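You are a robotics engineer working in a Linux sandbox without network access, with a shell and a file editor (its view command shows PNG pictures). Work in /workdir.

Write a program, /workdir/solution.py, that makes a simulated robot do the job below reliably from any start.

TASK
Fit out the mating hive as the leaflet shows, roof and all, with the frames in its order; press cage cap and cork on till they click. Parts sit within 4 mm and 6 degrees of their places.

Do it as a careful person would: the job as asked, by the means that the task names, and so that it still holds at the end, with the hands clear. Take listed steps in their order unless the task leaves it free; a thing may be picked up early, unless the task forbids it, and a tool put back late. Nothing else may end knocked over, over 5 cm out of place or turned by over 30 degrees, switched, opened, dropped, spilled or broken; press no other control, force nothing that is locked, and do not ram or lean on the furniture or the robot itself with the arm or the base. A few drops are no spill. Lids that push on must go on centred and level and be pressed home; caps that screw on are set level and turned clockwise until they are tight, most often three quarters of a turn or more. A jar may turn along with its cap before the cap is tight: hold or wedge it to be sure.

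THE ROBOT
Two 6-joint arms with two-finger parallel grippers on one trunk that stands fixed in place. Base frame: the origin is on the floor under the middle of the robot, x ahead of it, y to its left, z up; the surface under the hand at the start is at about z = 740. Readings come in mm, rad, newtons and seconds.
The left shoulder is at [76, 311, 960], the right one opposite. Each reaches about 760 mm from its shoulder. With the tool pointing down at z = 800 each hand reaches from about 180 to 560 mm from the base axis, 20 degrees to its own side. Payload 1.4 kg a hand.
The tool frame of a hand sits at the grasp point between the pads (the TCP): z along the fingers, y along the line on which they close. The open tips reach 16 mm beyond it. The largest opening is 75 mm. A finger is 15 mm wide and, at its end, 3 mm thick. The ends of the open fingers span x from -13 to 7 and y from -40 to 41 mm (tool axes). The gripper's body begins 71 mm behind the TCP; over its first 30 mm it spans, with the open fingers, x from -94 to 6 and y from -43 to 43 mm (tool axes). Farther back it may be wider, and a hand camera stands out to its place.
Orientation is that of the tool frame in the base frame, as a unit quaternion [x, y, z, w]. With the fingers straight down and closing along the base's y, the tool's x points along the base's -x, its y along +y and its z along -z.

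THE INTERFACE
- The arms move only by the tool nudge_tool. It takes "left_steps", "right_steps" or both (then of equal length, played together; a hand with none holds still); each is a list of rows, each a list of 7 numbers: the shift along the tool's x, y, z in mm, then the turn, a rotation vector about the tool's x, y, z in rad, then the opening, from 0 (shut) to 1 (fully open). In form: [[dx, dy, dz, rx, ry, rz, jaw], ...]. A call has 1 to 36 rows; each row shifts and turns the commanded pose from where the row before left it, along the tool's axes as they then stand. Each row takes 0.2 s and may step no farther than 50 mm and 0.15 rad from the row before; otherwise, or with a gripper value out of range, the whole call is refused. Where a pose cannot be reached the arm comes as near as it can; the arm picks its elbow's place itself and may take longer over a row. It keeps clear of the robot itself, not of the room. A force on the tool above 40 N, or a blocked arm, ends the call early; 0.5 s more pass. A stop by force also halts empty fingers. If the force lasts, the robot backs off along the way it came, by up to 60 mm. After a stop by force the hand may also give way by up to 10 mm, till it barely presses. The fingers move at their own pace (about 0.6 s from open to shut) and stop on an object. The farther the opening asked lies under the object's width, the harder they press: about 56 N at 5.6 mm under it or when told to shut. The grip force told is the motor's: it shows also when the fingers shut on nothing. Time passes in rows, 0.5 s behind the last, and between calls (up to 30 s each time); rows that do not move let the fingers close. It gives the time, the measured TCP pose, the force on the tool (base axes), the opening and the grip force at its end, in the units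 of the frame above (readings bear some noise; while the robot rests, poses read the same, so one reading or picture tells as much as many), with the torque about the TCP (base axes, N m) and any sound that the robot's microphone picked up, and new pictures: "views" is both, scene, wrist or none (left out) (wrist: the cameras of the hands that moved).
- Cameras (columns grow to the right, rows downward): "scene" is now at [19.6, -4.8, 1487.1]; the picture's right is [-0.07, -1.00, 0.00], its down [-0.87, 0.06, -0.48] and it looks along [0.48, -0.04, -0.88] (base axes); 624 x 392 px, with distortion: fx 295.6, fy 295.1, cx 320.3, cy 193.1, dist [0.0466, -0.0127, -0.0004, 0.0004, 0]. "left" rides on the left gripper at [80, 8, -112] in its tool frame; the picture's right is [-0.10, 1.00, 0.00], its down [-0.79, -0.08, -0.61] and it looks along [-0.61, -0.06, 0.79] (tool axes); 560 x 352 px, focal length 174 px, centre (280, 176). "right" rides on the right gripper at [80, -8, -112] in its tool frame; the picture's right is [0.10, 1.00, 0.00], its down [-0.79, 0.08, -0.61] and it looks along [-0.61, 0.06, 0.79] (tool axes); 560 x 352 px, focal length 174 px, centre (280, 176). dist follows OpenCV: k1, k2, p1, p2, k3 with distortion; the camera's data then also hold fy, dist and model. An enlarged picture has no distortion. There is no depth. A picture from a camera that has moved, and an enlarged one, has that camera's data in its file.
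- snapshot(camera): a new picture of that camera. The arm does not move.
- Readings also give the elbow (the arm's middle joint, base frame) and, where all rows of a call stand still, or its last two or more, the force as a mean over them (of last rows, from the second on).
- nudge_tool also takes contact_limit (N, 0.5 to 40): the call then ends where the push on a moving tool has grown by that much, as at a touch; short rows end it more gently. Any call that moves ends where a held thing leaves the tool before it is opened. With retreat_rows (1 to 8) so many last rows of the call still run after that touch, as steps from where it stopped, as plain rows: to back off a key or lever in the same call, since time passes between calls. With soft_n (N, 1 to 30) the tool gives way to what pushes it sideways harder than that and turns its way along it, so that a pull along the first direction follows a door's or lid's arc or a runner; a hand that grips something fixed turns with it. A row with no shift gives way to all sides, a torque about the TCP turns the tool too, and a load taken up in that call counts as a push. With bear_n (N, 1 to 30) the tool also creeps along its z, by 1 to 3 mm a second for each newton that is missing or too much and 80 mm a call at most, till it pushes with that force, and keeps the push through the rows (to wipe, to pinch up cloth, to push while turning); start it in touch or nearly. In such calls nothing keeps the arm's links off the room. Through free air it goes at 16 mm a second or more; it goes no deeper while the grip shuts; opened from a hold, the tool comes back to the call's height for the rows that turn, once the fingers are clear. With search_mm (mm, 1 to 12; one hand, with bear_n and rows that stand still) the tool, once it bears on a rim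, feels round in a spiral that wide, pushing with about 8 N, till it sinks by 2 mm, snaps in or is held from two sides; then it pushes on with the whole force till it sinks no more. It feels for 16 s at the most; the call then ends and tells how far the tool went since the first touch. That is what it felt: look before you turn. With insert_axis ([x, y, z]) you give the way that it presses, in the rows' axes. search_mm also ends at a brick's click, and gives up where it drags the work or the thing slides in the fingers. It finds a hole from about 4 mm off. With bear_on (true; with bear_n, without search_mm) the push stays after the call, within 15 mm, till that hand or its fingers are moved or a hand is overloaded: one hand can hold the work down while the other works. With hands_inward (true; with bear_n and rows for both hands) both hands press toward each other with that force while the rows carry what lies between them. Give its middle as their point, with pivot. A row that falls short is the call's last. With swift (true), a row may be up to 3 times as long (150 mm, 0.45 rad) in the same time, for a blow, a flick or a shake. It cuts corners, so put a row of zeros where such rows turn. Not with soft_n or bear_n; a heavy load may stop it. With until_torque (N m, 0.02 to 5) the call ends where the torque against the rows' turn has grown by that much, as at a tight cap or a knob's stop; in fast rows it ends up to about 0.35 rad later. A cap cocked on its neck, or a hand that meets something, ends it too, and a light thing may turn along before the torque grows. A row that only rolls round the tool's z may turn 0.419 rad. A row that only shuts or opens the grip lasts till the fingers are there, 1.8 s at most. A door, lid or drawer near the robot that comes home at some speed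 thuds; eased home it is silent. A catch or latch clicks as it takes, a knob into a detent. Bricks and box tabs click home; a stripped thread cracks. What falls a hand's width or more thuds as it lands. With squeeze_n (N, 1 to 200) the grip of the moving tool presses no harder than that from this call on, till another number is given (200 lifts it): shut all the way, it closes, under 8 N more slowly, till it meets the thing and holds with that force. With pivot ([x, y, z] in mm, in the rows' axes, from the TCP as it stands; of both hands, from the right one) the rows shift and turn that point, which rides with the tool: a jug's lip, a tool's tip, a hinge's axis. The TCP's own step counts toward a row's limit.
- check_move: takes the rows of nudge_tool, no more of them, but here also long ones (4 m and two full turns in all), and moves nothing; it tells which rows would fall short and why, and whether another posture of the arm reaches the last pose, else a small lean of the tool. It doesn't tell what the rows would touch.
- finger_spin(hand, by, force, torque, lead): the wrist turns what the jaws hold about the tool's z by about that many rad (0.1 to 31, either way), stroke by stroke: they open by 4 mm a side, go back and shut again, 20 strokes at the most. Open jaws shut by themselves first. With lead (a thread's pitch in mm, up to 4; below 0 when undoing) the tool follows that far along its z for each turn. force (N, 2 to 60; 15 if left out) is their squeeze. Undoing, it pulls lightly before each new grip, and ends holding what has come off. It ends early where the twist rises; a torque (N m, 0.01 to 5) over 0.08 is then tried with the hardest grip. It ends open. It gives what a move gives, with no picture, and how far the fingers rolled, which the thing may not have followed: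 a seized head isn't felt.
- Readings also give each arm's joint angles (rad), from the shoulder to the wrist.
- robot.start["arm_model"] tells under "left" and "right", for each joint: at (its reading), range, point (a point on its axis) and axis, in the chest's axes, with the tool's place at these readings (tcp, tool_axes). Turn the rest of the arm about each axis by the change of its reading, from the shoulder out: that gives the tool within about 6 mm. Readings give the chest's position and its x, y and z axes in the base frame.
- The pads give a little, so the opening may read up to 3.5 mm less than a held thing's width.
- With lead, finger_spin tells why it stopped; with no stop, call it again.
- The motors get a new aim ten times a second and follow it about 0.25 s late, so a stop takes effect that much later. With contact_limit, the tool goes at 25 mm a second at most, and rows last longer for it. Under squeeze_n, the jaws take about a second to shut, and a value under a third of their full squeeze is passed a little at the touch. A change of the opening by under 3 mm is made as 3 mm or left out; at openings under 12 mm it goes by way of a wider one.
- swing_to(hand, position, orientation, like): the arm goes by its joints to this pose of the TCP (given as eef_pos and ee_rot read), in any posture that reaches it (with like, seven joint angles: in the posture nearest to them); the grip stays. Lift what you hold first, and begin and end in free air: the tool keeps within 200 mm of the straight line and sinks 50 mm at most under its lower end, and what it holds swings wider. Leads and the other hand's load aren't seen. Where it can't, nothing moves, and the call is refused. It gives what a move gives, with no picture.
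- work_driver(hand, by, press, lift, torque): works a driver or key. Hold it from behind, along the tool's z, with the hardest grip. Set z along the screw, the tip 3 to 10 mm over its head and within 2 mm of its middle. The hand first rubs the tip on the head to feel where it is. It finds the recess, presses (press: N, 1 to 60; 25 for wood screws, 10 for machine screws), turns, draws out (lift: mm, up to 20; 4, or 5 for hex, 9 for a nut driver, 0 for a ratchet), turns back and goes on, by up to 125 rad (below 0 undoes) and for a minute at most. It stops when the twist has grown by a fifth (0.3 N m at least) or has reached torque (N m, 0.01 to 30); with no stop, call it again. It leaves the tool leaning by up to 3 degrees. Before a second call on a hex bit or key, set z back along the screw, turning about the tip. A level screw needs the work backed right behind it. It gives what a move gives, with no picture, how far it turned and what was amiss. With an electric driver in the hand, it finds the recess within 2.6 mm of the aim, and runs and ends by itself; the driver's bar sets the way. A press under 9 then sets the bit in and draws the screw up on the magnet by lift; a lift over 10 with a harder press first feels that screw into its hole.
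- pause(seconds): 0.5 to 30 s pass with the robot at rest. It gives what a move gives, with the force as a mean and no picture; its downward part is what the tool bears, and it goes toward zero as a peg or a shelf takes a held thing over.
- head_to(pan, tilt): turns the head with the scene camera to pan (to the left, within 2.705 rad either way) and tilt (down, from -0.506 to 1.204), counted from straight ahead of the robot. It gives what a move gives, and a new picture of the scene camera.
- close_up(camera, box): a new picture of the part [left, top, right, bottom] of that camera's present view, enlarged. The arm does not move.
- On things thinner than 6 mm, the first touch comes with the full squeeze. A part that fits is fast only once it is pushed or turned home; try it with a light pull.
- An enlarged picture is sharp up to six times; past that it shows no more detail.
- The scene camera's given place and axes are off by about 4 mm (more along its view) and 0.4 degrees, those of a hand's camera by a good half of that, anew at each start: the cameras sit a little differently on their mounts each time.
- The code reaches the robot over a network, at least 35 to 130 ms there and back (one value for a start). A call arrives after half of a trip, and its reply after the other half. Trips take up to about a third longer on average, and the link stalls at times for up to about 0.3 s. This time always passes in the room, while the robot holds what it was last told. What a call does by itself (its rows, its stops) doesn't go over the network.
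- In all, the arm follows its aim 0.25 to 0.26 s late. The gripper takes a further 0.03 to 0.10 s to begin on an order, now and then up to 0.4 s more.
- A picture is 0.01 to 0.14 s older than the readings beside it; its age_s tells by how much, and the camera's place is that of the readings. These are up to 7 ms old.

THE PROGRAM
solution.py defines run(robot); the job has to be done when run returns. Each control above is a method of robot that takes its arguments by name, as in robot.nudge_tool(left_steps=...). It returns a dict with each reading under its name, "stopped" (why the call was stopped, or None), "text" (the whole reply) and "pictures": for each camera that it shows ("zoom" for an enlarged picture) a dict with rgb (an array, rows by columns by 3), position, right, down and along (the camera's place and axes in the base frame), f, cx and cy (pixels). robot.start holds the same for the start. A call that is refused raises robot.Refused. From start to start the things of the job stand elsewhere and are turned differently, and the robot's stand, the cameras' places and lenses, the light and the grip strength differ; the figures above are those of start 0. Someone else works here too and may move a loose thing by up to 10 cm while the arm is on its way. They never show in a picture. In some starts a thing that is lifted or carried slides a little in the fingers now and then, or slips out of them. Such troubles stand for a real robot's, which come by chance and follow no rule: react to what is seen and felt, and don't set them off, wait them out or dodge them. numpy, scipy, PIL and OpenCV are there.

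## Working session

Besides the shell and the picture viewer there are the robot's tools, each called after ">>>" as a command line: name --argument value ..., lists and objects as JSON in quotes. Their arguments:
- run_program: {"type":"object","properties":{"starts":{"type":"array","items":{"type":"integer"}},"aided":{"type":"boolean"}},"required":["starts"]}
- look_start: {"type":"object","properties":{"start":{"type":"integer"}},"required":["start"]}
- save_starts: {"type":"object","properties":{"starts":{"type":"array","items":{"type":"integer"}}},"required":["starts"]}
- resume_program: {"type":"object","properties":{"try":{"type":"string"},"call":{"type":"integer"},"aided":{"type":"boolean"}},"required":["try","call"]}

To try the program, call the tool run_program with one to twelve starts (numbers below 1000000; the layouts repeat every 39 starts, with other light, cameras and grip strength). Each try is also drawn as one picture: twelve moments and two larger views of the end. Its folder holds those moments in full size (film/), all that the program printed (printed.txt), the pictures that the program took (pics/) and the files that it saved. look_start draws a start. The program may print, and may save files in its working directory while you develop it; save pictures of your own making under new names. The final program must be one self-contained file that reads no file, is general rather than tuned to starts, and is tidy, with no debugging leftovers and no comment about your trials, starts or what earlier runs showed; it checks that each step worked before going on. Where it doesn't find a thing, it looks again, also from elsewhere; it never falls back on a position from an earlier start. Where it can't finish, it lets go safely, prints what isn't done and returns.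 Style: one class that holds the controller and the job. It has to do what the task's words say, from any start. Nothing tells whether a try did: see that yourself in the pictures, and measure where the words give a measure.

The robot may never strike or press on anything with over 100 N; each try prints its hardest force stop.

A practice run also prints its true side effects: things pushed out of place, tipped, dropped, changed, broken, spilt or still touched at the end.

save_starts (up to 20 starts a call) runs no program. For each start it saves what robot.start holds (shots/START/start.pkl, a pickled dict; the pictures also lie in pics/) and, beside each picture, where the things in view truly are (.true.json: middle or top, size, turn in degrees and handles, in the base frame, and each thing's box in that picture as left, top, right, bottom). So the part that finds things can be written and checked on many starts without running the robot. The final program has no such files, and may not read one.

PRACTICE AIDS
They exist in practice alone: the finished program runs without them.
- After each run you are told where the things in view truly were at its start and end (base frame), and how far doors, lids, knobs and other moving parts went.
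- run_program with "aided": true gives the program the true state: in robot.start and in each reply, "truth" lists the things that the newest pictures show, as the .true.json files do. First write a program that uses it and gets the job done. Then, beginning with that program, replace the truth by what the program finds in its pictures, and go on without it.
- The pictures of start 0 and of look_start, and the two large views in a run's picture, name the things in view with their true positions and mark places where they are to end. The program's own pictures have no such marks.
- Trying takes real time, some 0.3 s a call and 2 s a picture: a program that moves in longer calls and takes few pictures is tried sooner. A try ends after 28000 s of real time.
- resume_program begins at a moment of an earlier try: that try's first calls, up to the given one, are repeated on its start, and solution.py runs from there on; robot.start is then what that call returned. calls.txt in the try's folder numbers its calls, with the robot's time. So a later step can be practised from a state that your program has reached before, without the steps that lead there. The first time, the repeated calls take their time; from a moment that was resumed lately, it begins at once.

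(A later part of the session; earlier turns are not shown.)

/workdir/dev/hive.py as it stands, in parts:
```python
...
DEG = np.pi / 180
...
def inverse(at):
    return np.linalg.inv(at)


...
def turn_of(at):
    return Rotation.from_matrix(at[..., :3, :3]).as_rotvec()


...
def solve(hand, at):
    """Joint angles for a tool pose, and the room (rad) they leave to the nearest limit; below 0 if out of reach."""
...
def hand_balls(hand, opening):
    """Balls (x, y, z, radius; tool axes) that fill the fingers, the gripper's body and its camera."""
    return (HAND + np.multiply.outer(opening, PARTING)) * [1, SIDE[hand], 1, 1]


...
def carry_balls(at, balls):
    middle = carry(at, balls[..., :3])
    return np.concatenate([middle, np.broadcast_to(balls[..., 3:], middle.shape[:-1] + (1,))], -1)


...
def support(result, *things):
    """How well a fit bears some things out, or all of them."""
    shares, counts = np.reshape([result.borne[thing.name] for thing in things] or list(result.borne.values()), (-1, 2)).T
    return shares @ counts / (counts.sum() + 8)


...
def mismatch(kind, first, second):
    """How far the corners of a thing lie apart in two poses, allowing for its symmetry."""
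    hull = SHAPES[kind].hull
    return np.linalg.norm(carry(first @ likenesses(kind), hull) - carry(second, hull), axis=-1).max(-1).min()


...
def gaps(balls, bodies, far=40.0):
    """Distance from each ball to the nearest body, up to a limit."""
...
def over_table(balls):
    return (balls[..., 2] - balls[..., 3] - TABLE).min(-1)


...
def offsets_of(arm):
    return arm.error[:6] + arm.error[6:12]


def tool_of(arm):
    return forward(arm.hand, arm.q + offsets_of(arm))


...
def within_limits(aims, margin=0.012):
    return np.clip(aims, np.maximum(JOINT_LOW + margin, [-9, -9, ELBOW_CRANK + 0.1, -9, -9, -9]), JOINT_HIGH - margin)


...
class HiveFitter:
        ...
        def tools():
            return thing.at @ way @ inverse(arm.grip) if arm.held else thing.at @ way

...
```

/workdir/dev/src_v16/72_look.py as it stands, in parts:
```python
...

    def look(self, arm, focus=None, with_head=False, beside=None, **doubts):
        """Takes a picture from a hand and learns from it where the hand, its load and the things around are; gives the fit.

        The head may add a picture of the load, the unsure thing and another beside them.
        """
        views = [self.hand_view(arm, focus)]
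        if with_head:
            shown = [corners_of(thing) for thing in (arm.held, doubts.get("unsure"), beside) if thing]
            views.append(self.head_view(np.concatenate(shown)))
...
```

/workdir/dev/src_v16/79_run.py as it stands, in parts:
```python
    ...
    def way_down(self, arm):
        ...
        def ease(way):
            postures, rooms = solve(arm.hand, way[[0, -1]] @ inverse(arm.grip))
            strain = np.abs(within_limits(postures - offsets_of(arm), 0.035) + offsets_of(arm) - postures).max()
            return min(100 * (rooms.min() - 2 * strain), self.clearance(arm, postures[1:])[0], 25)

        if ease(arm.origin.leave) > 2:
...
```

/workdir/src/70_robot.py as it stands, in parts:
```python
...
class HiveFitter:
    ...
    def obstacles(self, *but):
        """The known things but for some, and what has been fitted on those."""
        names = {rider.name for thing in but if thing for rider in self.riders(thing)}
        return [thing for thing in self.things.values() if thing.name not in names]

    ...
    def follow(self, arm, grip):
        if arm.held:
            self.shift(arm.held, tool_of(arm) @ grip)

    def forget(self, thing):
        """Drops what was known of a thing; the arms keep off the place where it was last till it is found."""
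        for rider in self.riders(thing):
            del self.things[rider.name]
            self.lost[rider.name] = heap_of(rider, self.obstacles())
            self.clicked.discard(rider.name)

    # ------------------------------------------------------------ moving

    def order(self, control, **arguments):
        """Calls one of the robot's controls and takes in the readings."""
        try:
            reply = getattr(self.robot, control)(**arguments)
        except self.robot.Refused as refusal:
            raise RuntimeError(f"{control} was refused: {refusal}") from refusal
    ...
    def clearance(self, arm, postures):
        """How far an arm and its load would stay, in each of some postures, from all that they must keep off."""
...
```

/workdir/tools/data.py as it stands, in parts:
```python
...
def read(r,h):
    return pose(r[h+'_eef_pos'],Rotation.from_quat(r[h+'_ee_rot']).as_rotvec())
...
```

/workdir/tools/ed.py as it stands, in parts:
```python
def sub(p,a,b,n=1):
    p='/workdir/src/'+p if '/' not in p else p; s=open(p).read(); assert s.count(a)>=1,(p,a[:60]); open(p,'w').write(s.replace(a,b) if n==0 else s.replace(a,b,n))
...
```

```bash
cd /workdir && cat src/60_plan.py
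```

```text
# ---------------------------------------------------------------- clearances

ROBOT = body("robot", pose())


def gaps(balls, bodies, far=40.0):
    """Distance from each ball to the nearest body, up to a limit."""
    flat = np.array(balls.reshape(-1, 4).T, np.float32, order="C")
    points, radii, least = flat[:3], flat[3], np.full(flat.shape[1], far, np.float32)
    for thing in bodies:
        form, corners = thing.shape, np.float32(corners_of(thing))[..., None]
        near = np.flatnonzero(np.maximum(corners.min(0) - points, points - corners.max(0)).max(0) < least + radii)
        if len(near):
            local = np.float32(thing.at[:3, :3].T @ (points[:, near] - thing.at[:3, 3:]))
            offsets = np.abs(local[:, None] - np.float32(form.middles.T[..., None]))
            offsets[0, form.round] = np.hypot(offsets[0, form.round], offsets[1, form.round])
            offsets[1, form.round] = 0
            outside = offsets - np.float32(form.halves.T[..., None])
            distance = np.sqrt((np.maximum(outside, 0) ** 2).sum(0)) + np.minimum(outside.max(0), 0)
            least[near] = np.minimum(least[near], distance.min(0) - radii[near])
    return least.reshape(balls.shape[:-1])


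def over_table(balls):
    return (balls[..., 2] - balls[..., 3] - TABLE).min(-1)


def off_table(points, ground):
    """How far points reach beyond the lines that bound the table's top."""
    return (points[..., :2] @ ground[:, :2].T + ground[:, 2]).max((-1, -2))


def off_robot(balls):
    """How far the balls stay from where the robot's guard against itself begins."""
    return gaps(np.concatenate([balls[..., :3], balls[..., 3:].clip(20)], -1), [ROBOT]).min(-1)


@cache
def filling(kind):
    """Balls that fill a thing's outline."""
    form = SHAPES[kind]
    counts = np.ceil(2 * form.half / np.clip(form.half.max() / 3.5, 12, 30)).astype(int)
    cell = form.half / counts
    middles = np.array(list(product(*[np.linspace(-h, h, n) for h, n in zip(form.half - cell, counts)]))) + form.middle
    balls = np.c_[middles, np.full(len(middles), 0.8 * np.linalg.norm(cell))]
    return balls[gaps(balls, [body(kind, pose())]) < 0]


# ---------------------------------------------------------------- grasps

def all_round(middle, width, cost):
    return [(middle, np.array([np.cos(a), np.sin(a), 0]), width, cost) for a in np.arange(6) * np.pi / 6]


# Where the fingers may pinch a thing: the middle, the line of closing, the width, and how poor a hold it is.
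FRAME_PINCHES = [((0, 0, 87), X, 19, 0), ((0, 22, 87), X, 19, 1.5), ((0, 67, 89), Z, 10, 5), ((0, 54, 50), X, 19, 6)]
PINCHES = {
    "box": ([((x, 0, 120), X, 14.4, 0) for x in (-111.8, 111.8)]
            + [((x, y, 110), Y, 14.5, 1) for x in (-80, -10, 75) for y in (-72.7, 72.7)]),
    "rack": [((x, 68.5, 89), Y, 11, abs(x) / 60) for x in (-117, -80, -40, 0, 40, 80, 117)],
    "guard": ([((0, -17, 47), X, 12, 0), ((0, -21, 52), X, 12, 0.5)]
              + [((side * x, -2, z), Y, 4, 0.5) for x, z in ((22, 46), (31, 38), (32, 48)) for side in (1, -1)]),
    "landing board": [((0, -30, 19), X, 14, 0), ((0, -30, 19), Y, 14, 0.3)],
    "foundation frame": FRAME_PINCHES, "brood frame": FRAME_PINCHES, "honey frame": FRAME_PINCHES,
    "feeder": [((0, 0, 84), X, 46, 0), ((21.25, 0, 82), X, 3.5, 0.5), ((21.25, -20, 82), X, 3.5, 1.5),
               ((21.25, 20, 82), X, 3.5, 1.5), ((0, 66, 89), Z, 10, 4)],
    "float": all_round((0, 0, 78), 11.4, 0) + all_round((0, 0, 40), 11.4, 1),
    "crown board": [((x, 0, 18), Y, 11, abs(x) / 20) for x in (-25, 0, 25)],
    "cage": ([((0, 0, 62), X, 18, 0), ((0, 13, 62), X, 18, 1), ((0, 0, 62), Y, 40, 0.5), ((0, 10, 40), X, 12, 1),
              ((0, 0, 30), Y, 34, 1)] + all_round((0, 0, 69), 11.4, 1)),
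    "cap": [((0, 0, 8), X, 19, 0), ((0, 0, 6), Z, 12, 1)],
    "cork": [((0, 0, 18), X, 35.6, 0), ((0, 0, 12), Z, 24, 1)],
    "roof": [((0, 0, 57), Y, 17, 0), ((14, 0, 57), Y, 17, 2)]}
PAD = np.array([(x, 0, z, 0) for x in np.arange(-5, 6, 2) for z in np.arange(-5, 16, 2)], float)
SPARE_OPENINGS = np.array([9, 15, 26])
BACKING = pose(np.outer([0, 14, 32, 55], -Z))
HANDS = list(SIDE)
CAMERA_SIGHT = np.array([-0.58, 0, 0.81])
LINE_OF_SIGHT = np.linspace((16, 0, -22, 1), (66, 0, -92, 1), 14)
CARE = {"cork": 3, "cage": 1.5, "cap": 1.5}  # how much more a good view counts where these are fitted
DETOUR = 6  # the cost of setting a thing down on its way


@cache
def grasps_of(kind):
    """Tool poses in a thing's own axes that pinch it well; those that its symmetry makes alike share a row."""
    options = []
    for middle, axis, width, cost in PINCHES[kind]:
        for angle, flip, shallow in product(np.arange(30) * 12 * DEG, (1, -1), (1, 6, 10, 13)):
            along = carry(spin(axis, angle), X if axis[2] else Z)
            options.append((frame_of(middle - shallow * along, flip * axis, along), width, cost))
    tools, widths, costs = (np.array(column) for column in zip(*options))
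    itself = [body(kind, pose())]
    own = gaps(carry_balls(tools[:, None] @ BACKING, hand_balls("left", widths[:, None] + 8)), itself, 4.0).min((1, 2))
    pads = PAD + np.multiply.outer(widths[:, None] / 2 - 1.2, [0, 1, 0, 0])
    area = 4 * (gaps(carry_balls(tools, pads), itself, 1.0) < 0).sum(1)
    keep = (own > 2) & (area >= 36)
    tools = likenesses(kind) @ tools[keep, None]
    return Record(tools=tools.reshape(-1, 4, 4), alike=tools.shape[1], care=CARE.get(kind, 0),
                  widths=np.repeat(widths[keep], tools.shape[1]),
                  costs=np.repeat(costs[keep] + (4 - own[keep]) / 2 + 130 / area[keep], tools.shape[1]))


def shun(options, tool, cost=3):
    """Makes the grasps or strokes dearer that resemble one which has failed."""
    offsets = inverse(tool) @ options.tools
    near = np.exp(-(turn_of(offsets) ** 2).sum(1) / 0.3 ** 2 - (offsets[:, :3, 3] ** 2).sum(1) / 15 ** 2)
    options.costs = options.costs + cost * np.repeat(near.reshape(-1, options.alike).max(1), options.alike)


def strain(room):
    """The cost of coming close to a joint's limit."""
    return np.where(room > 0.05, 2 * ((0.3 - room).clip(0) / 0.2) ** 2 + ((0.12 - room).clip(0) / 0.03) ** 2, np.inf)


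def crowding(margin):
    """The cost of coming close to another thing."""
    return np.where(margin > 1, ((8 - margin).clip(0) / 4) ** 2 + (3.5 - margin).clip(0) ** 2, np.inf)


def awkwardness(tools):
    """The cost of fingers that lean, and of a camera that looks at them from low down."""
    return 1 + tools[..., 2, 2] + 7 * (0.6 + tools[..., 2, :3] @ CAMERA_SIGHT).clip(0)


def rough_costs(grasps, ways):
    """For each way (poses of a thing, from its rest outward), hand and grasp: a cost that heeds only reach and table."""
    costs, heights = np.full((len(ways), 2, len(grasps.tools)), np.inf), {}
    for row, way in zip(costs, ways):
        level = way[0, 2].round(3).tobytes()
        if level not in heights:
            heights[level] = over_table(carry_balls(way[0] @ grasps.tools, hand_balls("left", grasps.widths + 9)))
        above = np.flatnonzero(heights[level] > 0.5)
        for side, hand in enumerate(HANDS):
            some = above[solve(hand, way[0] @ grasps.tools[above])[1] > 0.05]
            tools = np.array([way[0] @ grasps.tools[some] @ BACKING[-1], *(way[[0, -1], None] @ grasps.tools[some])])
            row[side, some] = strain(solve(hand, tools)[1].min(0)) + grasps.costs[some] + awkwardness(tools[1])
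    return costs


def exact_costs(tools, widths, way, hand, obstacles, doubt):
    """What nearness to other things adds to the cost of grasps, and the best opening for each; the way may be off by doubt."""
    empty, laden = way[0] @ tools[:, None] @ BACKING, way @ tools[:, None]
    q, room = solve(hand, np.concatenate([empty, laden], 1))
    links = arm_balls(hand, q)[..., 4:, :]

    def hands(poses, spare):
        return carry_balls(poses, hand_balls(hand, widths[:, None] + spare))

    def clearance(balls):
        return gaps(balls, obstacles, 13.0 + doubt).min((1, 2)) - doubt

    margins = np.array([np.minimum(clearance(hands(empty, spare)), spare / 2) for spare in SPARE_OPENINGS])
    margin = np.minimum(margins.max(0), np.minimum(clearance(hands(laden, 0)), clearance(links) - 4))
    balls = np.concatenate([hands(np.concatenate([empty, laden], 1), 9), links], 2)
    own = off_robot(balls).min(1)
    allowed = (own > 3) & (room.min(1) > 0.05) & (over_table(balls[:, :, 2 * len(FINGER):]).min(1) > 6)
    spare = SPARE_OPENINGS[(margins + 0.02 * SPARE_OPENINGS[:, None]).argmax(0)]
    unseen = gaps(carry_balls(laden[:, 0], LINE_OF_SIGHT), obstacles, 1.0).min(1) < 0
    return np.where(allowed, crowding(margin) + ((40 - own).clip(0) / 10) ** 2 + 4 * unseen, np.inf), widths + spare


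def refine(costs, openings, merits, grasps, way, obstacles, doubt=0):
    """Makes the most promising rough costs (by hand and grasp) of a way exact; those then have an opening."""
    for side, hand in enumerate(HANDS):
        if not openings[side].any():
            some = np.flatnonzero(np.isfinite(costs[side]))
            balls = carry_balls(way[0] @ grasps.tools[some], hand_balls(hand, grasps.widths[some] + 9))
            costs[side, some[(gaps(balls, obstacles, 2.0).min(1) < 1) | (off_robot(balls) < 3)]] = np.inf
    merits = np.where(openings > 0, np.inf, costs + merits)
    sides, best = np.unravel_index(np.argsort(merits, axis=None)[:min(30, np.isfinite(merits).sum())], merits.shape)
    for side in set(sides):
        some = best[sides == side]
        extra, openings[side, some] = exact_costs(grasps.tools[some], grasps.widths[some], way, HANDS[side], obstacles, doubt)
        costs[side, some] += extra


def best_hold(grasps, way, obstacles, priors=0.0):
    """The hand and grasp that suit a way best, given what each costs beforehand; None if none will do."""
    costs = rough_costs(grasps, [way])[0] + priors
    openings = np.zeros_like(costs)
    while np.isfinite(costs).any():
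        side, index = np.unravel_index(costs.argmin(), costs.shape)
        if openings[side, index]:
            return Record(hand=HANDS[side], tool=grasps.tools[index], width=grasps.widths[index], leave=way, join=way,
                          openings=[openings[side, index]] * 2, cost=costs[side, index])
        refine(costs, openings, 0, grasps, way, obstacles)
    return None


def choose_moves(grasps, start, goals, stops, obstacles, ground):
    """The best chain of moves that takes a thing from a way to one of the goals, if need be by some stops.

    Each move tells the hand, the grasp, the ways that it leaves and joins, and the opening at both.
    """
    def first_costs(some):
        risks = ((off_table(np.array([way[:1, :3, 3] for way in some]), ground) + 130).clip(0) / 50) ** 2
        return rough_costs(grasps, some).reshape(len(some), -1, grasps.alike) + risks[:, None, None]

    ways, count = [start, *goals], len(grasps.tools)
    ends, costs = np.arange(1, len(ways)), first_costs(ways)
    if len(goals) == 1:
        costs[1] += np.tile(grasps.care * awkwardness(goals[0][0] @ grasps.tools), 2).reshape(costs[1].shape)
    openings, moves, least = np.zeros_like(costs), None, np.inf

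    def best_chain(length):
        layers = [np.array([0])] + [np.arange(ends[-1] + 1, len(ways))] * (length - 1) + [ends]
        least, reached, holding = costs.min(2), [np.zeros(1)], []
        for here, there in zip(layers, layers[1:]):
            holding.append((reached[-1][:, None] + least[here]).min(0))
            reached.append((holding[-1] + least[there]).min(1))
        row, chain = ends[reached[-1].argmin()], []
        for layer, held, before in zip(layers[-2::-1], holding[::-1], reached[-2::-1]):
            hold = (held + least[row]).argmin()
            chain.insert(0, (layer[(before + least[layer, hold]).argmin()], row, hold))
            row = chain[0][0]
        return reached[-1].min(), chain

    def move(source, target, hold):
        options = [hold * grasps.alike + costs[row, hold].argmin() for row in (source, target)]
        first, second = (grasps.tools[option % count] for option in options)
        return Record(hand=HANDS[options[0] // count], tool=first, width=grasps.widths[options[0] % count],
                      leave=ways[source], join=ways[target] @ second @ inverse(first),
                      openings=[openings[row].ravel()[option] for row, option in zip((source, target), options)],
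                      cost=costs[[source, target], hold].min(1).sum())

    for length in (1, 2, 3) if goals else ():
        if moves and least < costs[0].min() + costs[ends].min() + (DETOUR + 2.5) * (length - 1):
            break
        if length == 2:
            more = stops() if np.isfinite(costs[0]).any() and np.isfinite(costs[1:]).any() else []
            if not more:
                break
            ways, costs = ways + more, np.r_[costs, first_costs(more)]
            openings = np.r_[openings, np.zeros_like(costs[-len(more):])]
        for _ in range(120):
            total, chain = best_chain(length)
            if total + DETOUR * (length - 1) >= least:
                break
            unsure = [(row, other) for *rows, hold in chain for row, other in (rows, rows[::-1])
                      if not openings[row, hold, costs[row, hold].argmin()]]
            if not unsure:
                moves, least = [move(*link) for link in chain], total + DETOUR * (length - 1)
            for row, other in unsure:
                merits = np.repeat(costs[other].min(1), grasps.alike).reshape(2, count)
                refine(costs[row].reshape(2, count), openings[row].reshape(2, count), merits, grasps, ways[row], obstacles,
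                       4 * (row > ends[-1]))
    return moves


def price(moves):
    return sum(move.cost + DETOUR for move in moves) - DETOUR if moves else np.inf


def lifting_cost(thing, obstacles):
    hold = best_hold(grasps_of(thing.kind), lifting_way(thing.kind, thing.at, obstacles), obstacles)
    return hold.cost if hold else np.inf


def roomiest(tool, hand, opening, obstacles):
    """A pose just beside a grasp, to which the open fingers have the most room on their way."""
    shifts = np.array(list(product(range(-6, 7, 2), range(-3, 4), [0])))
    balls = carry_balls((tool @ pose(shifts))[:, None] @ pose(np.outer(range(0, 33, 4), -Z)), hand_balls(hand, opening))
    margins = np.minimum(gaps(balls, obstacles, 7.0).min((1, 2)), over_table(balls).min(1) + 3)
    return tool @ pose(shifts[np.argmax(margins - 0.3 * np.linalg.norm(shifts, axis=1))])


def lifting_way(kind, at, obstacles):
    """Poses straight up from a thing's rest till it is clear of what stands around it."""
    heights = np.arange(30, 160, 14)
    clear = gaps(carry_balls(pose(np.outer(heights, Z)) @ at, filling(kind)), obstacles).min(1) > 5
    return pose(np.outer(np.linspace(0, heights[clear.argmax()], 4), Z)) @ at


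def free_stops(kind, rest, obstacles, kept_clear, ground):
    """Ways to set a thing down in one of its rests where the table is free."""
    spots = np.array(list(product(np.arange(230, 700, 20), np.arange(-660, 661, 20), [0])))
    turned = spin(Z, np.arange(0, full_turn(kind, rest), 30 * DEG)) @ rest
    balls = carry_balls(pose(spots)[:, None] @ turned, filling(kind))
    room = np.minimum(gaps(balls, obstacles, 60.0).min(-1), gaps(balls, kept_clear, 60.0).min(-1) + 12)
    reach = np.min([np.abs(np.linalg.norm((spots - shoulder(hand))[:, :2], axis=1) - 400) for hand in HANDS], axis=0)
    merit = np.where((off_table(balls, ground) < -20) & (room > 15), room - (reach[:, None] - 80).clip(0) / 4, -np.inf)
    stops = []
    while np.isfinite(merit).any() and len(stops) < 200:
        best = merit.max(1).argmax()
        stops += [pose(np.outer([0, 12, 30], Z) + spots[best]) @ at for at in turned[np.isfinite(merit[best])]]
        merit[np.linalg.norm(spots - spots[best], axis=1) < 70] = -np.inf
    return stops


# ---------------------------------------------------------------- paths through free air

def span(hand, first, second):
    """A measure (mm) of the way between two postures."""
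    levers = np.array([480, 480, 400, 330, 300, 260])
    return np.linalg.norm((first - second) * levers, axis=-1)


def find_path(hand, start, end, clearance, dice):
    """Postures from start to end whose straight joins keep clear; clearance gives the margin of postures."""
    def clear(firsts, seconds):
        counts = (span(hand, firsts, seconds) / 18).astype(int) + 2
        join = np.repeat(np.arange(len(counts)), counts)
        shares = np.concatenate([np.linspace(0, 1, count) for count in counts])[:, None]
        postures = firsts[join] + shares * (seconds - firsts)[join]
        needed = np.minimum(*(margin + wanted / 140 * span(hand, postures, q) - 1.5 for margin, q in zip(at_ends, (start, end))))
        return np.bincount(join, clearance(postures) < needed.clip(max=wanted)) == 0

    def grow(tree):
        """Adds branches, mostly upward ones, to a list of paths."""
        stems = [tree[k] for k in dice.integers(len(tree), size=100)]
        tips = np.array([stem[-1] for stem in stems])
        tools, wander = forward(hand, tips), dice.uniform(0, 1, (100, 1)) ** 2
        turned = pose(turn=0.45 * wander * dice.normal(size=(100, 3))) @ tools
        turned[:, :3, 3] = tools[:, :3, 3] + 80 * wander * dice.normal(size=(100, 3)) + np.outer(dice.uniform(0, 180, 100), Z)
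        postures, room = solve(hand, turned)
        postures[room < 0.06] = tips[room < 0.06] + 0.15 * dice.normal(size=((room < 0.06).sum(), 6))
        good = (solve(hand, forward(hand, postures))[1] > 0.06) & clear(tips, postures)
        tree += [np.r_[stems[k], postures[[k]]] for k in np.flatnonzero(good)]

    def length(path):
        return span(hand, path[:-1], path[1:]).sum() + 40 * len(path)

    def shortened(path):
        skip = np.flatnonzero(clear(np.tile(path[0], (len(path) - 1, 1)), path[1:])).max(initial=0) + 1
        return np.r_[path[:1], shortened(path[skip:])] if skip < len(path) - 1 else path[[0, -1]]

    at_ends, outs, ins = clearance(np.array([start, end])), [start[None]], [end[None]]
    for wanted in (28, 28, 28, 28, 14, 14, 14, 7, 7, 7, 7, 3, 3, 3):
        firsts, seconds = (np.array([path[-1] for path in tree]) for tree in (outs, ins))
        joins = span(hand, firsts[:, None], seconds)
        totals = np.add.outer(*([length(path) for path in tree] for tree in (outs, ins))) + joins
        some = np.r_[np.argsort(totals, axis=None)[:30], np.argsort(joins, axis=None)[:20], dice.permutation(joins.size)[:25]]
        for batch in np.array_split(sorted(set(some), key=totals.item), len(some) // 15 + 1):
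            first, second = np.unravel_index(batch, totals.shape)
            for k in np.flatnonzero(clear(firsts[first], seconds[second]))[:1]:
                return shortened(np.r_[outs[first[k]], ins[second[k]][::-1]])
        grow(outs)
        grow(ins)
    return None
```

```bash
cd /workdir && cat build.py; cat dev/hooks.py 2>/dev/null | head -150; ls dev tools | head -200
```

```text
import glob,sys
text=''.join(open(f).read() for f in sorted(glob.glob('/workdir/src/*.py')))
open('/workdir/dev/hive.py','w').write(text)
if len(sys.argv)>1:
    open('/workdir/solution.py','w').write(text+''.join('\n\n'+open('/workdir/dev/'+a+'.py').read() for a in sys.argv[1:] if a!='clean'))
import pickle, time, traceback, json
np.set_printoptions(precision=1,suppress=True,linewidth=200)
KIND={'hive box':'box','mouse guard':'guard','frame feeder':'feeder','feeder float':'float','queen cage':'cage','cage cap':'cap','feed cork':'cork','hive roof':'roof','frame rack':'rack'}
def dd(A,B): return np.r_[B[:3,3]-A[:3,3],turn_of(B@inverse(A))/DEG]
def V(v,p=1): return '['+' '.join(('%.*f'%(p,x)).replace('-0.0','0').replace('.0','') if p else '%d'%round(x) for x in v)+']'
class Dev(HiveFitter):
    def __init__(s,robot):
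        s.f=open('log.txt','w'); s.log=[]; s.t=0; s.n=0; s.truth=[]; s.t0=time.time(); s.looks=[]; s.np=0; s.alltruth={}
        super().__init__(robot)
    def say(s,*a): print('%d|%.0f'%(s.n,s.t),*a,file=s.f,flush=True)
    def state(s):
        return dict(things={n:(t.kind,t.at,t.base) for n,t in s.things.items()},ground=s.ground,lost=dict(s.lost),clicked=set(s.clicked),head=s.head and Record(**{**vars(s.head),'image':None}),
            arms={h:{**vars(a),'held':a.held and a.held.name,'lens':None,'origin':a.origin} for h,a in s.arms.items()},n=s.n,t=s.t)
    def restore(s,S):
        s.things={n:Record(**{**vars(body(k,at,n)),'base':b}) for n,(k,at,b) in S['things'].items()}; s.ground,s.clicked,s.head,s.n,s.lost=S['ground'],S['clicked'],S['head'],S['n'],S.get('lost',{})
        for h,a in S['arms'].items(): vars(s.arms[h]).update({**a,'lens':s.arms[h].lens,'held':a['held'] and s.things[a['held']]})
    def order(s,control,**k):
        s.n+=1
        try: r=super().order(control,**k)
        except RuntimeError: s.n-=1; raise
        s.t=r.get('time_s',s.t); s.reply=r
        extra=[l for l in r.get('text','').split('\n') if l and not l.startswith(('time_s','left_','right_','chest','head pan','left joints','right joints','stops so far'))]
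        if r.get('stopped') or (extra and control not in('snapshot','close_up','head_to')): s.say('   !',control,r.get('stopped'),extra)
        if r.get('truth') is not None and r.get('pictures'):
            s.truth=[t for t in s.truth or [] if k.get('camera')=='scene' and all(t['name']!=u['name'] for u in r['truth'])]*(s.log[-1][1] in('snapshot','close_up') if s.log else 0)+r['truth']
            for t in s.truth: s.alltruth[t['name']+(str(np.round(np.array(t['centre'])/15)) if t['name']=='brood frame' else '')]=t
        s.log.append((s.n,control,{h:(a.aim,a.q,a.opening,a.held and a.held.name,a.sag,a.slack,r.get(h+'_contact_force'),r.get(h+'_ft_torque')) for h,a in s.arms.items()},s.t))
        return r
    def force(s,arm): return V(s.reply.get(arm.hand+'_contact_force',[0]),0)
    def true_rel(s,thing,truth=None):
        "estimate minus truth of a thing's middle, relative to the box where it is seen"
        def T(th):
            c=[t for t in truth or s.truth or [] if KIND.get(t['name'],t['name'])==th.kind]
            return min(c,key=lambda t:np.linalg.norm(t['centre']-middle_of(th))) if c else None
        t=T(thing)
        if not t: return ''
        e=middle_of(thing)-t['centre']; b=s.things.get('box'); tb=b and T(b); out='err'+V(e); tilt=np.arccos(thing.at[2,2].clip(-1,1))/DEG
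        if t['tilt'] or tilt>2: out+=' tilt %s/%.0f'%(t['tilt'],tilt)
        if tb and thing is not b:
            eb=middle_of(b)-tb['centre']; loc=(np.array(t['centre'])-tb['centre'])@spin(Z,tb['yaw']*DEG)[:3,:3]+b.shape.middle-thing.shape.middle
            if np.linalg.norm(loc[:2])<150: out='rel'+V((e-eb)@b.at[:3,:3])+out[out.index(']')+1:]+' TRUE%s y%.0f'%(V(loc),wrap((t['yaw']-tb['yaw'])*DEG)/DEG)
        return out
    def interpret(s,views,carrier=None,unsure=None,loose=False,guesses=(),depth=2.5):
        pre=s.state(); r=super().interpret(views,carrier,unsure,loose,guesses,depth)
        s.looks.append(dict(n=s.n,hand=carrier and carrier.hand,pre=pre,post=s.state(),unsure=unsure and unsure.name,loose=loose,guesses=guesses,views=[Record(**{**vars(v),'image':None}) for v in r.views],truth=s.truth))
        if not carrier: s.say('  head %.2f %s %.2f %s'%(support(r),unsure.name[:5],support(r,unsure),s.true_rel(unsure)))
        return r
    def look(s,arm,focus=None,with_head=False,beside=None,**k):
        e0=tool_of(arm); g0=arm.grip if arm.held else None; s.truth=[]
        r=super().look(arm,focus,with_head,beside,**k); ch=[t for t in [arm.held,k.get('unsure')] if t]
        s.say('  look',arm.hand[0],V(dd(e0,tool_of(arm))[:3]),'' if g0 is None else 'grip'+V(dd(pose(),inverse(arm.grip)@g0),0),'%.2f'%support(r),'st%.2f'%s.stereo(arm,tool_of(arm)) if with_head and arm.held else '',' ; '.join('%s %.2f %s'%(t.name[:5],support(r,t),s.true_rel(t)) for t in ch))
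        return r
    def settle(s,arm,goal,point,weights,within,tries=5):
        m0=correction(arm,goal,point,weights).miss; n=s.n; super().settle(arm,goal,point,weights,within,tries)
        if s.n>n: s.say('  settle %.1f>%.1f/%d'%(m0,correction(arm,goal,point,weights).miss,s.n-n))
    def pinch(s,thing,move):
        s.say('PINCH',thing.name,move.hand,'cost %.1f'%move.cost,'open',V(move.openings,0),'tool',V(move.tool[:3,3],0),'z',V((thing.at@move.tool)[:3,2]*10,0),'at',V(middle_of(thing),0))
        try: return super().pinch(thing,move)
        finally: s.say('  opening',s.arms[move.hand].opening)
    def feed(s,arm,at,point,lag=5.5):
        ok=super().feed(arm,at,point,lag); s.say('  feed','%.1f'%ok,V(dd(at,arm.held.at)),s.force(arm)); return ok
    def press(s,arm,force,till):
        a=tool_of(arm); super().press(arm,force,till); s.say('  press',V(dd(a,tool_of(arm))),s.force(arm),s.heard)
    def click_home(s,arm,part): s.say('  click_home',clicked(s.heard)); super().click_home(arm,part)
    def show(s,arm,near,base): s.say('  show'); super().show(arm,near,base)
    def edge_away(s,arm): r=super().edge_away(arm); s.say('  ! edge_away',r); return r
    def drag(s,thing,route): s.say('DRAG',thing.name,V(dd(route[0],route[-1]),0)); super().drag(thing,route)
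    def shove(s,thing,st): s.say('SHOVE',thing.name,st.hand,'rake'*int(st.raking),V(middle_of(body(thing.kind,st.poses[-1]))-middle_of(thing),0),V(dd(thing.at,st.poses[-1])[5:],0)); a=thing.at; m=middle_of(thing); super().shove(thing,st); s.say('  shoved',V(middle_of(thing)-m,0),V(dd(a,thing.at)[5:],0))
    def move_to_stop(s,thing,m): s.say('STOP',thing.name,V(m.join[0,:3,3],0)); super().move_to_stop(thing,m)
    def refind(s,thing,views,reach): a=thing.at; c=super().refind(thing,views,reach); s.say('  refind',thing.name,'%.2f'%c,V(dd(a,thing.at),0),s.true_rel(thing)); return c
    def inspect(s,part,arm=None):
        ok=super().inspect(part,arm); sh,tu=off_seat(part.kind,s.things[part.name].at,s.things[part.base].at@part.seat); s.say('RESULT',part.name,ok,V(sh),V(tu/DEG)); return ok
    def seek(s,names,views,least,*a):
        had=set(s.things); d=super().seek(names,views,least,*a); T=list(s.alltruth.values())
        new=[t for n,t in s.things.items() if n not in had]
        if new or d: s.say('  seek',' ; '.join('%s%s %.2f %s'%('?'*any(t is o for o in d),t.name[:9],credit(t.proof),s.true_rel(t,T)) for t in new+d))
        return d
    def survey(s):
        s.say('SURVEY'); first=not s.head; ok=super().survey()
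        if first: s.leaf()
        return ok
    def leaf(s):
        if 'leaflet' in s.things:
            p=s.order('close_up',camera='scene',box=box_around(s.head,corners_of(s.things['leaflet']),2,6))['pictures']['zoom']; cv2.imwrite('leaf.png',p['rgb'][...,::-1])
    def persist(s,action):
        def logged():
            pickle.dump(s.state(),open('state%d.pkl'%s.n,'wb'))
            try: return action()
            except RuntimeError as e: s.say('TROUBLE',e); raise
        return super().persist(logged)
    def close(s):
        pickle.dump(dict(log=s.log,looks=s.looks),open('data.pkl','wb')); pickle.dump(s.alltruth,open('alltruth.pkl','wb')); s.say('real %.0f cpu %.0f'%(time.time()-s.t0,time.process_time()))
def main(robot,job):
    d=Dev(robot)
    try: job(d)
    except Exception: d.say(traceback.format_exc()); print('CRASH',traceback.format_exc()[-300:])
    finally: d.close()
dev:
__pycache__
exp1.py
exp2.py
exp3.py
exp4.py
exp5.py
exp_ctl.py
exp_draw.py
exp_probe.py
full.py
grounds.pkl
headfit.pkl
hive.py
hooks.py
kin.py
layouts.pkl
layouts2.pkl
parts.py
probe.py
resume_state.pkl
solution_v15_clean.py
solution_v16_clean.py
src_v1
src_v10
src_v11
src_v12
src_v13
src_v14
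src_v15
src_v16
src_v2
src_v3
src_v4
src_v5
src_v6
src_v7
src_v8
src_v9
surv.py
toguard.py
vis.py
wristfit.pkl

tools:
a.py
all.sh
arm_ov.py
b1.py
bias.py
bundle.py
chk.py
cl.py
cover.py
d_.py
data.py
dbg.py
diag.py
ed.py
endchk.py
ev.sh
evt.py
far.py
fr.py
fr2.py
fr3.py
fr4.py
frm.py
g1.py
g10.py
g11.py
g12.py
g13.py
g14.py
g15.py
g16.py
g2.py
g3.py
g4.py
g5.py
g9.py
gs.py
hid.py
hid2.py
jl.py
lg.sh
lk.py
looks.py
m250.py
m250b.py
m250c.py
m250d.py
m250e.py
meas.py
mock.py
mont.py
near.py
p1.py
p2.py
p3.py
pr.py
prof.py
rp.py
s1.py
shv.py
sig.py
st.py
stiff.py
sum.py
sum2.py
sur.py
t.py
t1.py
t10.py
t2.py
t3.py
t4.py
t5.py
t6.py
t7.py
t8.py
t9.py
tab.py
tab2.py
top.py
v1.py
wt.py
```

```bash
cd /workdir/tools && cat g14.py; echo ------; cat g13.py; echo -----; cat ed.py; ls /workdir; nproc
```

```text
from rp import *
from m250 import put
R='/workdir/runs/043_start261/pics/'; run='041_start247'; L=looks(run)[278]
def go(slips,show=False):
    hive.SLIPS=slips
    m=Replay(run,L); arm=m.arms['left']; m.things=W=layouts()[27]; put(W['box'],467,-53,-125)
    for n in ('landing board','guard','foundation frame'): W[n].at,W[n].base=W['box'].at@SEATS[n],'box'
    for n in ('cork','cap','cage','float','crown board','roof'): del W[n]
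    p=load_pic(R+'438_zoom.png'); v=view_of(p,camera_pose(p)); v.table=balance(v,TABLE_TONE); fr=arm.held=W['brood frame']; O=m.obstacles(fr)
    for _ in range(2): r=fit([v],O,[W[n] for n in ('box','landing board','rack','feeder')],[([v],freedoms(v.at,[6,6,4,.3*DEG,.3*DEG,.3*DEG]))])
    print('head',support(r)); m.head=Record(**{**vars(m.head),'at':v.at,'table':v.table,'f':295,'cx':312,'cy':196})
    arm.doubt=np.diag(ERROR_SPREADS**2); arm.calibrated=False; out=[]
    for k,(h,s) in enumerate((('437_left','438'),('437_left','438'),('443_zoom','444'),('458_zoom','459'),('469_zoom','470'),('476_zoom','477'),('492_zoom','493'),('495_zoom','496'))):
        m.pics=[load_pic(R+h+'.png'),load_pic(R+s+'_zoom.png')]
        note_posture(arm,solve('left',camera_pose(m.pics[0])@inverse(arm.mount))[0]); arm.opening=18
        if k<2:
            arm.held=None; m.things.pop('brood frame'); m.look(arm,None,False); m.things['brood frame']=arm.held=fr
            at=W['box'].at@STEPS[3].way[-1]; t=inverse(at)@tool_of(arm); t[0,3]=0
            if k==0: arm.grip=arm.first_grip=inverse(t)
        m.follow(arm,arm.grip); g0=arm.grip; t=time.time(); r=m.look(arm,None,True,unsure=W['box']); q=inverse(W['box'].at@SEATS['brood frame'])@fr.at
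        print(h,'grip',diff(pose(),inverse(arm.grip)@g0).round(0),'sup %.2f fr %.2f b %.2f'%(support(r),support(r,fr),support(r,W['box'])),'st %.2f'%m.stereo(arm,tool_of(arm)),q[:3,3].round(1),(turn_of(q)/DEG).round(0),'%.1fs'%(time.time()-t),flush=True)
        for v,p in zip(r.views,m.pics): out.append(draw(Record(**{**vars(v),'image':p['rgb'].astype(np.float32)}),list(W.values()),k=1))
    if show: mont([out[k] for k in (4,5,6,7,10,11,14,15)],'/workdir/view/a.png',2)
S0=hive.SLIPS
go(S0); print(); go(np.r_[S0,spin(Y,np.array([-45,-30,-15,15,30,45])*DEG)],True)
------
from rp import *
import time
orig=HiveFitter.has_slid
def hs(s,arm,views,shown):
    t=time.time(); g=arm.first_grip; r=orig(s,arm,views,shown); s.slid=(r,shown,time.time()-t,diff(pose(),inverse(arm.first_grip)@g)); return r
HiveFitter.has_slid=hs
tot=0;low=0
for run in sys.argv[1:]:
    for n,L in looks(run).items():
        held=L['hand'] and L['pre']['arms'][L['hand']]['held']
        if not held or not L['unsure'] or len(L['views'])<2: continue
        m=Replay(run,L); m.slid=None; r=m.go()
        if not m.slid: continue
        tot+=1
        if m.slid[1]<WELL_BORNE+0.03:
            low+=1
            if m.slid[0]:
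                a,b=m.things[held],m.things[L['unsure']]; e=rel_err(m,L,a,b); T=things_of(L['post']); M=Record(); e0=rel_err(m,L,T[held],T[L['unsure']])
                print(run,n,held,'shown %.2f -> %.2f'%(m.slid[1],support(r,a)),'t %.1f'%m.slid[2],m.slid[3].round(1),'err now',e and e[0].round(1),'before',e0 and e0[0].round(1),flush=True)
    print(run,'total',tot,'low',low,'last t',m.slid and m.slid[2],flush=True)
-----
def sub(p,a,b,n=1):
    p='/workdir/src/'+p if '/' not in p else p; s=open(p).read(); assert s.count(a)>=1,(p,a[:60]); open(p,'w').write(s.replace(a,b) if n==0 else s.replace(a,b,n))
def cut(p,a,b,new):
    p='/workdir/src/'+p if '/' not in p else p; s=open(p).read(); i=s.index(a); j=s.index(b,i) if b else len(s); open(p,'w').write(s[:i]+new+s[j:])
build.py
dev
pics
runs
shots
solution.py
src
start0
tools
view
2
```

```bash
cd /workdir && cat src/20_arm.py | sed -n 1,400p
```

```text
# ---------------------------------------------------------------- the arms

SIDE = {"left": 1, "right": -1}
OTHER = {"left": "right", "right": "left"}
UPPER_ARM, FOREARM, WRIST_LINK, ELBOW_CRANK = 264.0, 252.25, 74.0, 0.24
WRIST_TO_TCP = np.array([44, 0, 166.3])
JOINT_LOW = np.array([-2.5, -1.536, 0.035, -1.536, -1.536, -2.059])
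JOINT_HIGH = np.array([2.5, 2.059, 3.054, 1.536, 1.536, 2.059])
FULL_OPENING = 75.0


def shoulder(hand):
    return np.array([60, 300 * SIDE[hand], 960.0])


def arm_points(hand, q):
    """Shoulder, elbow and the two wrist joints for joint angles (yaw, shoulder, elbow, pitch, lean, roll)."""
    upper = np.pi / 2 - q[..., 1]
    slopes = np.stack([0 * upper, upper, upper + ELBOW_CRANK - q[..., 2], upper - q[..., 2] - q[..., 3]], -1)
    lengths = np.array([20, UPPER_ARM, FOREARM, WRIST_LINK])
    out, up = np.cumsum(lengths * np.cos(slopes), -1), np.cumsum(lengths * np.sin(slopes), -1)
    return shoulder(hand) + np.stack([out * np.cos(q[..., :1]), out * np.sin(q[..., :1]), up], -1)


def forward(hand, q):
    """Tool pose for joint angles."""
    at = (spin(Z, q[..., 0]) @ spin(Y, q[..., 1] + q[..., 2] + q[..., 3] - np.pi) @ spin(X, q[..., 4])
          @ spin(Y, np.pi) @ spin(Z, q[..., 5]))
    at[..., :3, 3] = arm_points(hand, q)[..., 3, :] + at[..., :3, :3] @ WRIST_TO_TCP
    return at


def solve(hand, at):
    """Joint angles for a tool pose, and the room (rad) they leave to the nearest limit; below 0 if out of reach."""
    axes = at[..., :3, :3]
    wrist = at[..., :3, 3] - axes @ WRIST_TO_TCP - shoulder(hand)
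    yaw = np.arctan2(wrist[..., 1], wrist[..., 0])
    cos, sin = np.cos(yaw)[..., None], np.sin(yaw)[..., None]
    ahead, aside = cos * axes[..., 0, :] + sin * axes[..., 1, :], cos * axes[..., 1, :] - sin * axes[..., 0, :]
    slope = np.arctan2(axes[..., 2, 2], ahead[..., 2])
    out = np.hypot(wrist[..., 0], wrist[..., 1]) - 20 - WRIST_LINK * np.cos(slope)
    up = wrist[..., 2] - WRIST_LINK * np.sin(slope)
    stretch = (out ** 2 + up ** 2 - UPPER_ARM ** 2 - FOREARM ** 2) / (2 * UPPER_ARM * FOREARM)
    bend = np.arccos(stretch.clip(-1, 1))
    upper = np.arctan2(up, out) + np.arctan2(FOREARM * np.sin(bend), UPPER_ARM + FOREARM * np.cos(bend))
    q = np.stack([yaw, np.pi / 2 - upper, bend + ELBOW_CRANK, wrap(upper - bend - ELBOW_CRANK - slope),
                  np.arcsin(aside[..., 2].clip(-1, 1)), np.arctan2(aside[..., 0], aside[..., 1])], -1)
    return q, np.minimum(np.minimum(q - JOINT_LOW, JOINT_HIGH - q).min(-1), 1.2 * (1 - stretch))


def joint_twists(hand, q):
    """The twist (base axes, as columns) that each joint gives the tool."""
    at, (base, elbow, pitch, wrist) = forward(hand, q), arm_points(hand, q)
    aside = np.array([-np.sin(q[0]), np.cos(q[0]), 0])
    axes = np.array([Z, aside, aside, aside, np.cross(aside, unit(pitch - wrist)), at[:3, 2]])
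    return np.c_[np.cross([shoulder(hand), base, elbow, pitch, wrist, wrist], axes), axes].T


FINGER = [(x, z, radius) for z, radius, xs in (
    (14.5, 1.5, (4.5, 0, -4.5)), (7, 2, (4, -4, -13)), (-1, 2.7, (3.5, -5, -14, -22)), (-10, 4.2, (2, -9, -20, -30)),
    (-21, 6.8, (0, -13, -26, -39)), (-33, 9.5, (-3, -20, -37, -54)), (-48, 12, (-5, -24, -44, -64, -84))) for x in xs]
HAND = np.array([(x, side * radius, z, radius) for x, z, radius in FINGER for side in (1, -1)]
                + [(x, y, -69, 14) for x in (-6, -31, -57, -82) for y in (-30, 0, 30)]
                + [(-44, 0, z, 32) for z in (-100, -135, -166)] + [(x, 0, -117, 9) for x in (0, 20, 40, 60)]
                + [(-82, 0, -92, 16), (81, 8, -116, 18)], float)
PARTING = np.outer(np.r_[[0.5, -0.5] * len(FINGER), np.zeros(len(HAND) - 2 * len(FINGER))], [0, 1, 0, 0])


def hand_balls(hand, opening):
    """Balls (x, y, z, radius; tool axes) that fill the fingers, the gripper's body and its camera."""
    return (HAND + np.multiply.outer(opening, PARTING)) * [1, SIDE[hand], 1, 1]


def arm_balls(hand, q):
    """Balls (base frame) that fill the links from the shoulder to the wrist, and the motor that stands out there."""
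    points = arm_points(hand, q)
    aside = np.stack([-np.sin(q[..., 0]), np.cos(q[..., 0]), 0 * q[..., 0]], -1)
    motor = points[..., 3, :] + 68 * np.cross(aside, unit(points[..., 2, :] - points[..., 3, :]))
    points = np.concatenate([points, motor[..., None, :]], -2)
    along = [(0, 0.3, 42), (0, 0.55, 42), (0, 0.8, 42), (0, 1, 48), (1, 0.2, 45), (1, 0.4, 42), (1, 0.6, 40),
             (1, 0.8, 38), (1, 1, 42), (2, 0.6, 38), (3, 0.5, 36), (3, 1, 38)]
    link, share, radius = (np.array(column) for column in zip(*along))
    middle = points[..., link, :] + share[:, None] * (points[..., link + 1, :] - points[..., link, :])
    return np.concatenate([middle, np.broadcast_to(radius[:, None], middle.shape[:-1] + (1,))], -1)


def carry_balls(at, balls):
    middle = carry(at, balls[..., :3])
    return np.concatenate([middle, np.broadcast_to(balls[..., 3:], middle.shape[:-1] + (1,))], -1)
```

```bash
cd /workdir && python3 - <<'E'
import sys; sys.path[:0]=['/workdir/tools','/workdir']
from ed import *
sub('72_look.py' if False else '70_robot.py' if 'def look(self' in open('/workdir/src/70_robot.py').read() else '72_look.py',
'''        if arm.held:
            if support(result, arm.held) > 0.25:
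                arm.grip = inverse(tool_of(arm)) @ arm.held.at
            if mismatch(arm.held.kind, arm.grip, arm.first_grip) > 8 or gauged and support(result, arm.held) > 0.33:
                arm.first_grip = arm.grip
            self.follow(arm, arm.grip)
        return result
''','''        if arm.held:
            self.note_grip(arm, support(result, arm.held), gauged)
        return result

    def note_grip(self, arm, shown, gauged):
        """Takes in where a look has shown a load in the fingers; one that has turned far has to be grasped anew."""
        before = arm.grip
        if shown > 0.25:
            arm.grip = inverse(tool_of(arm)) @ arm.held.at
        if mismatch(arm.held.kind, arm.grip, arm.first_grip) > 8 or gauged and shown > 0.33:
            arm.first_grip = arm.grip
        self.follow(arm, arm.grip)
        change = inverse(before) @ arm.grip
        if np.linalg.norm(turn_of(change)) > 20 * DEG:
            arm.way_out = np.reshape(arm.way_out, (-1, 4, 4)) @ change
            raise RuntimeError(f"the {arm.held.name} has turned in the fingers")
''')
sub('79_run.py','''            postures, rooms = solve(arm.hand, way[[0, -1]] @ inverse(arm.grip))
            strain = np.abs(within_limits(postures - offsets_of(arm), 0.035) + offsets_of(arm) - postures).max()
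            return min(100 * (rooms.min() - 2 * strain), self.clearance(arm, postures[1:])[0], 25)
''','''            tools = way[[0, -1]] @ inverse(arm.grip)
            (postures, rooms), hand = solve(arm.hand, tools), carry_balls(tools[0], hand_balls(arm.hand, arm.opening))
            excess = np.abs(within_limits(postures - offsets_of(arm), 0.035) + offsets_of(arm) - postures).max()
            margin = min(gaps(hand, self.obstacles(arm.held)).min(), over_table(hand))
            return min(100 * (rooms.min() - 2 * excess), self.clearance(arm, postures[1:])[0], 10 * (margin + 4), 25)
''')
E
python3 build.py && grep -n "way_out" src/*.py; ls runs | tail -40; grep -n -i "brood\|TROUBLE" runs/038_start241/log.txt | sed -n 1,80p
```

```text
src/68_control.py:28:                  held=None, width=0.0, grip=None, first_grip=None, origin=None, way_out=[])
src/72_look.py:174:            arm.way_out = np.reshape(arm.way_out, (-1, 4, 4)) @ change
src/75_handle.py:44:        arm.held, arm.width, arm.origin, arm.way_out = thing, arm.opening, move, []
src/75_handle.py:169:        self.heard, arm.way_out = "", base.at @ way
src/79_run.py:23:            way, arm.way_out = arm.way_out, []
037_start204
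037_start211
037_start222
037_start228
037_start231
037_start233
038_start234
038_start235
038_start236
038_start237
038_start238
038_start239
038_start240
038_start241
038_start242
038_start243
038_start244
038_start245
039_start246
039_start247
039_start248
039_start249
040_start247
041_start130
041_start169
041_start208
041_start247
042_start234
043_start250
043_start251
043_start252
043_start253
043_start254
043_start255
043_start256
043_start257
043_start258
043_start259
043_start260
043_start261
8:9|8   seek brood fra 0.64 err[0.9 1.1 0]
147:365|671 PINCH brood frame left cost 7.3 open [45 28] tool [0 4 92] z [6 1 -8] at [436 285 797]
148:367|675   look l [0.7 -2.2 1.9]  0.60  brood 0.73 err[-1.1 -1.1 0]
150:370|678   look l [0.6 0.3 0.5]  0.54  brood 0.73 err[-0.9 -0.8 0]
154:381|695   look l [1.2 0.7 -1.5] grip[-1 1 1 0 0 0] 0.57 st0.52 brood 0.53 rel[-1.8 1.7 -2.3] tilt 1/1 TRUE[-44.6 -3.2 149.4] y0 ; box 0.65 err[-2.7 -3 0.5]
156:388|701   look l [-1.3 -1 -0.5] grip[0 0 0 0 0 0] 0.57 st0.53 brood 0.54 rel[-1.2 1 0] tilt 1/1 TRUE[-43.2 -0.3 142.4] y0 ; box 0.65 err[-2.6 -3.2 0.5]
158:391|703   look l [-1.2 -1 1.3] grip[0 0 0 0 0 0] 0.58 st0.55 brood 0.54 rel[-0.4 1.1 0.6] TRUE[-43.9 -1 141.4] y0 ; box 0.66 err[-2.4 -3 0.5]
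160:399|712   look l [0.3 1.2 -0.3] grip[0 -1 0 0 0 0] 0.58 st0.37 brood 0.53 rel[-0.5 0.3 0.3] tilt 1/1 TRUE[-46.7 -2.5 52.5] y0 ; box 0.62 err[-2.6 -3.4 0.5]
162:406|718   look l [-0.5 0.2 -0.8] grip[1 0 0 0 -1 0] 0.59 st0.40 brood 0.53 rel[-0.5 0.3 -0.2] tilt 1/1 TRUE[-44.6 -1.7 56.5] y0 ; box 0.64 err[-2.7 -3.3 0.5]
164:413|724   look l [0.8 1.2 -0.4] grip[0 0 0 0 0 0] 0.58 st0.35 brood 0.53 rel[-1 -0.1 0.2] tilt 1/1 TRUE[-47.5 -0.4 53.5] y0 ; box 0.62 err[-2.7 -3.4 0.5]
168:426|736   look l [-1 -1 -1.2]  0.64  brood 0.64 rel[-1.2 0.1 -0.5] TRUE[-44.7 1.1 37.5] y0
169:426|736 RESULT brood frame True [0 1.2 0] [0 0 -0.3]
170:426|736 PINCH second brood frame left cost 7.1 open [34 34] tool [0 8 98] z [6 1 -8] at [450 166 797]
187:469|785 RESULT second brood frame True [-0.4 -0.6 0] [0 0 0]
222:584|914 TROUBLE the honey frame doesn't go in
302:791|1450 TROUBLE the roof isn't where it was
337:905|1580   head 0.68 brood 0.70 rel[-1.2 0.3 -0.5] TRUE[-44.7 1.1 37.5] y0
338:905|1580 RESULT brood frame True [-0.1 1.4 0] [0 0 -0.4]
340:906|1580 RESULT second brood frame True [-0.6 -0.6 0] [0 0 -0.1]
```

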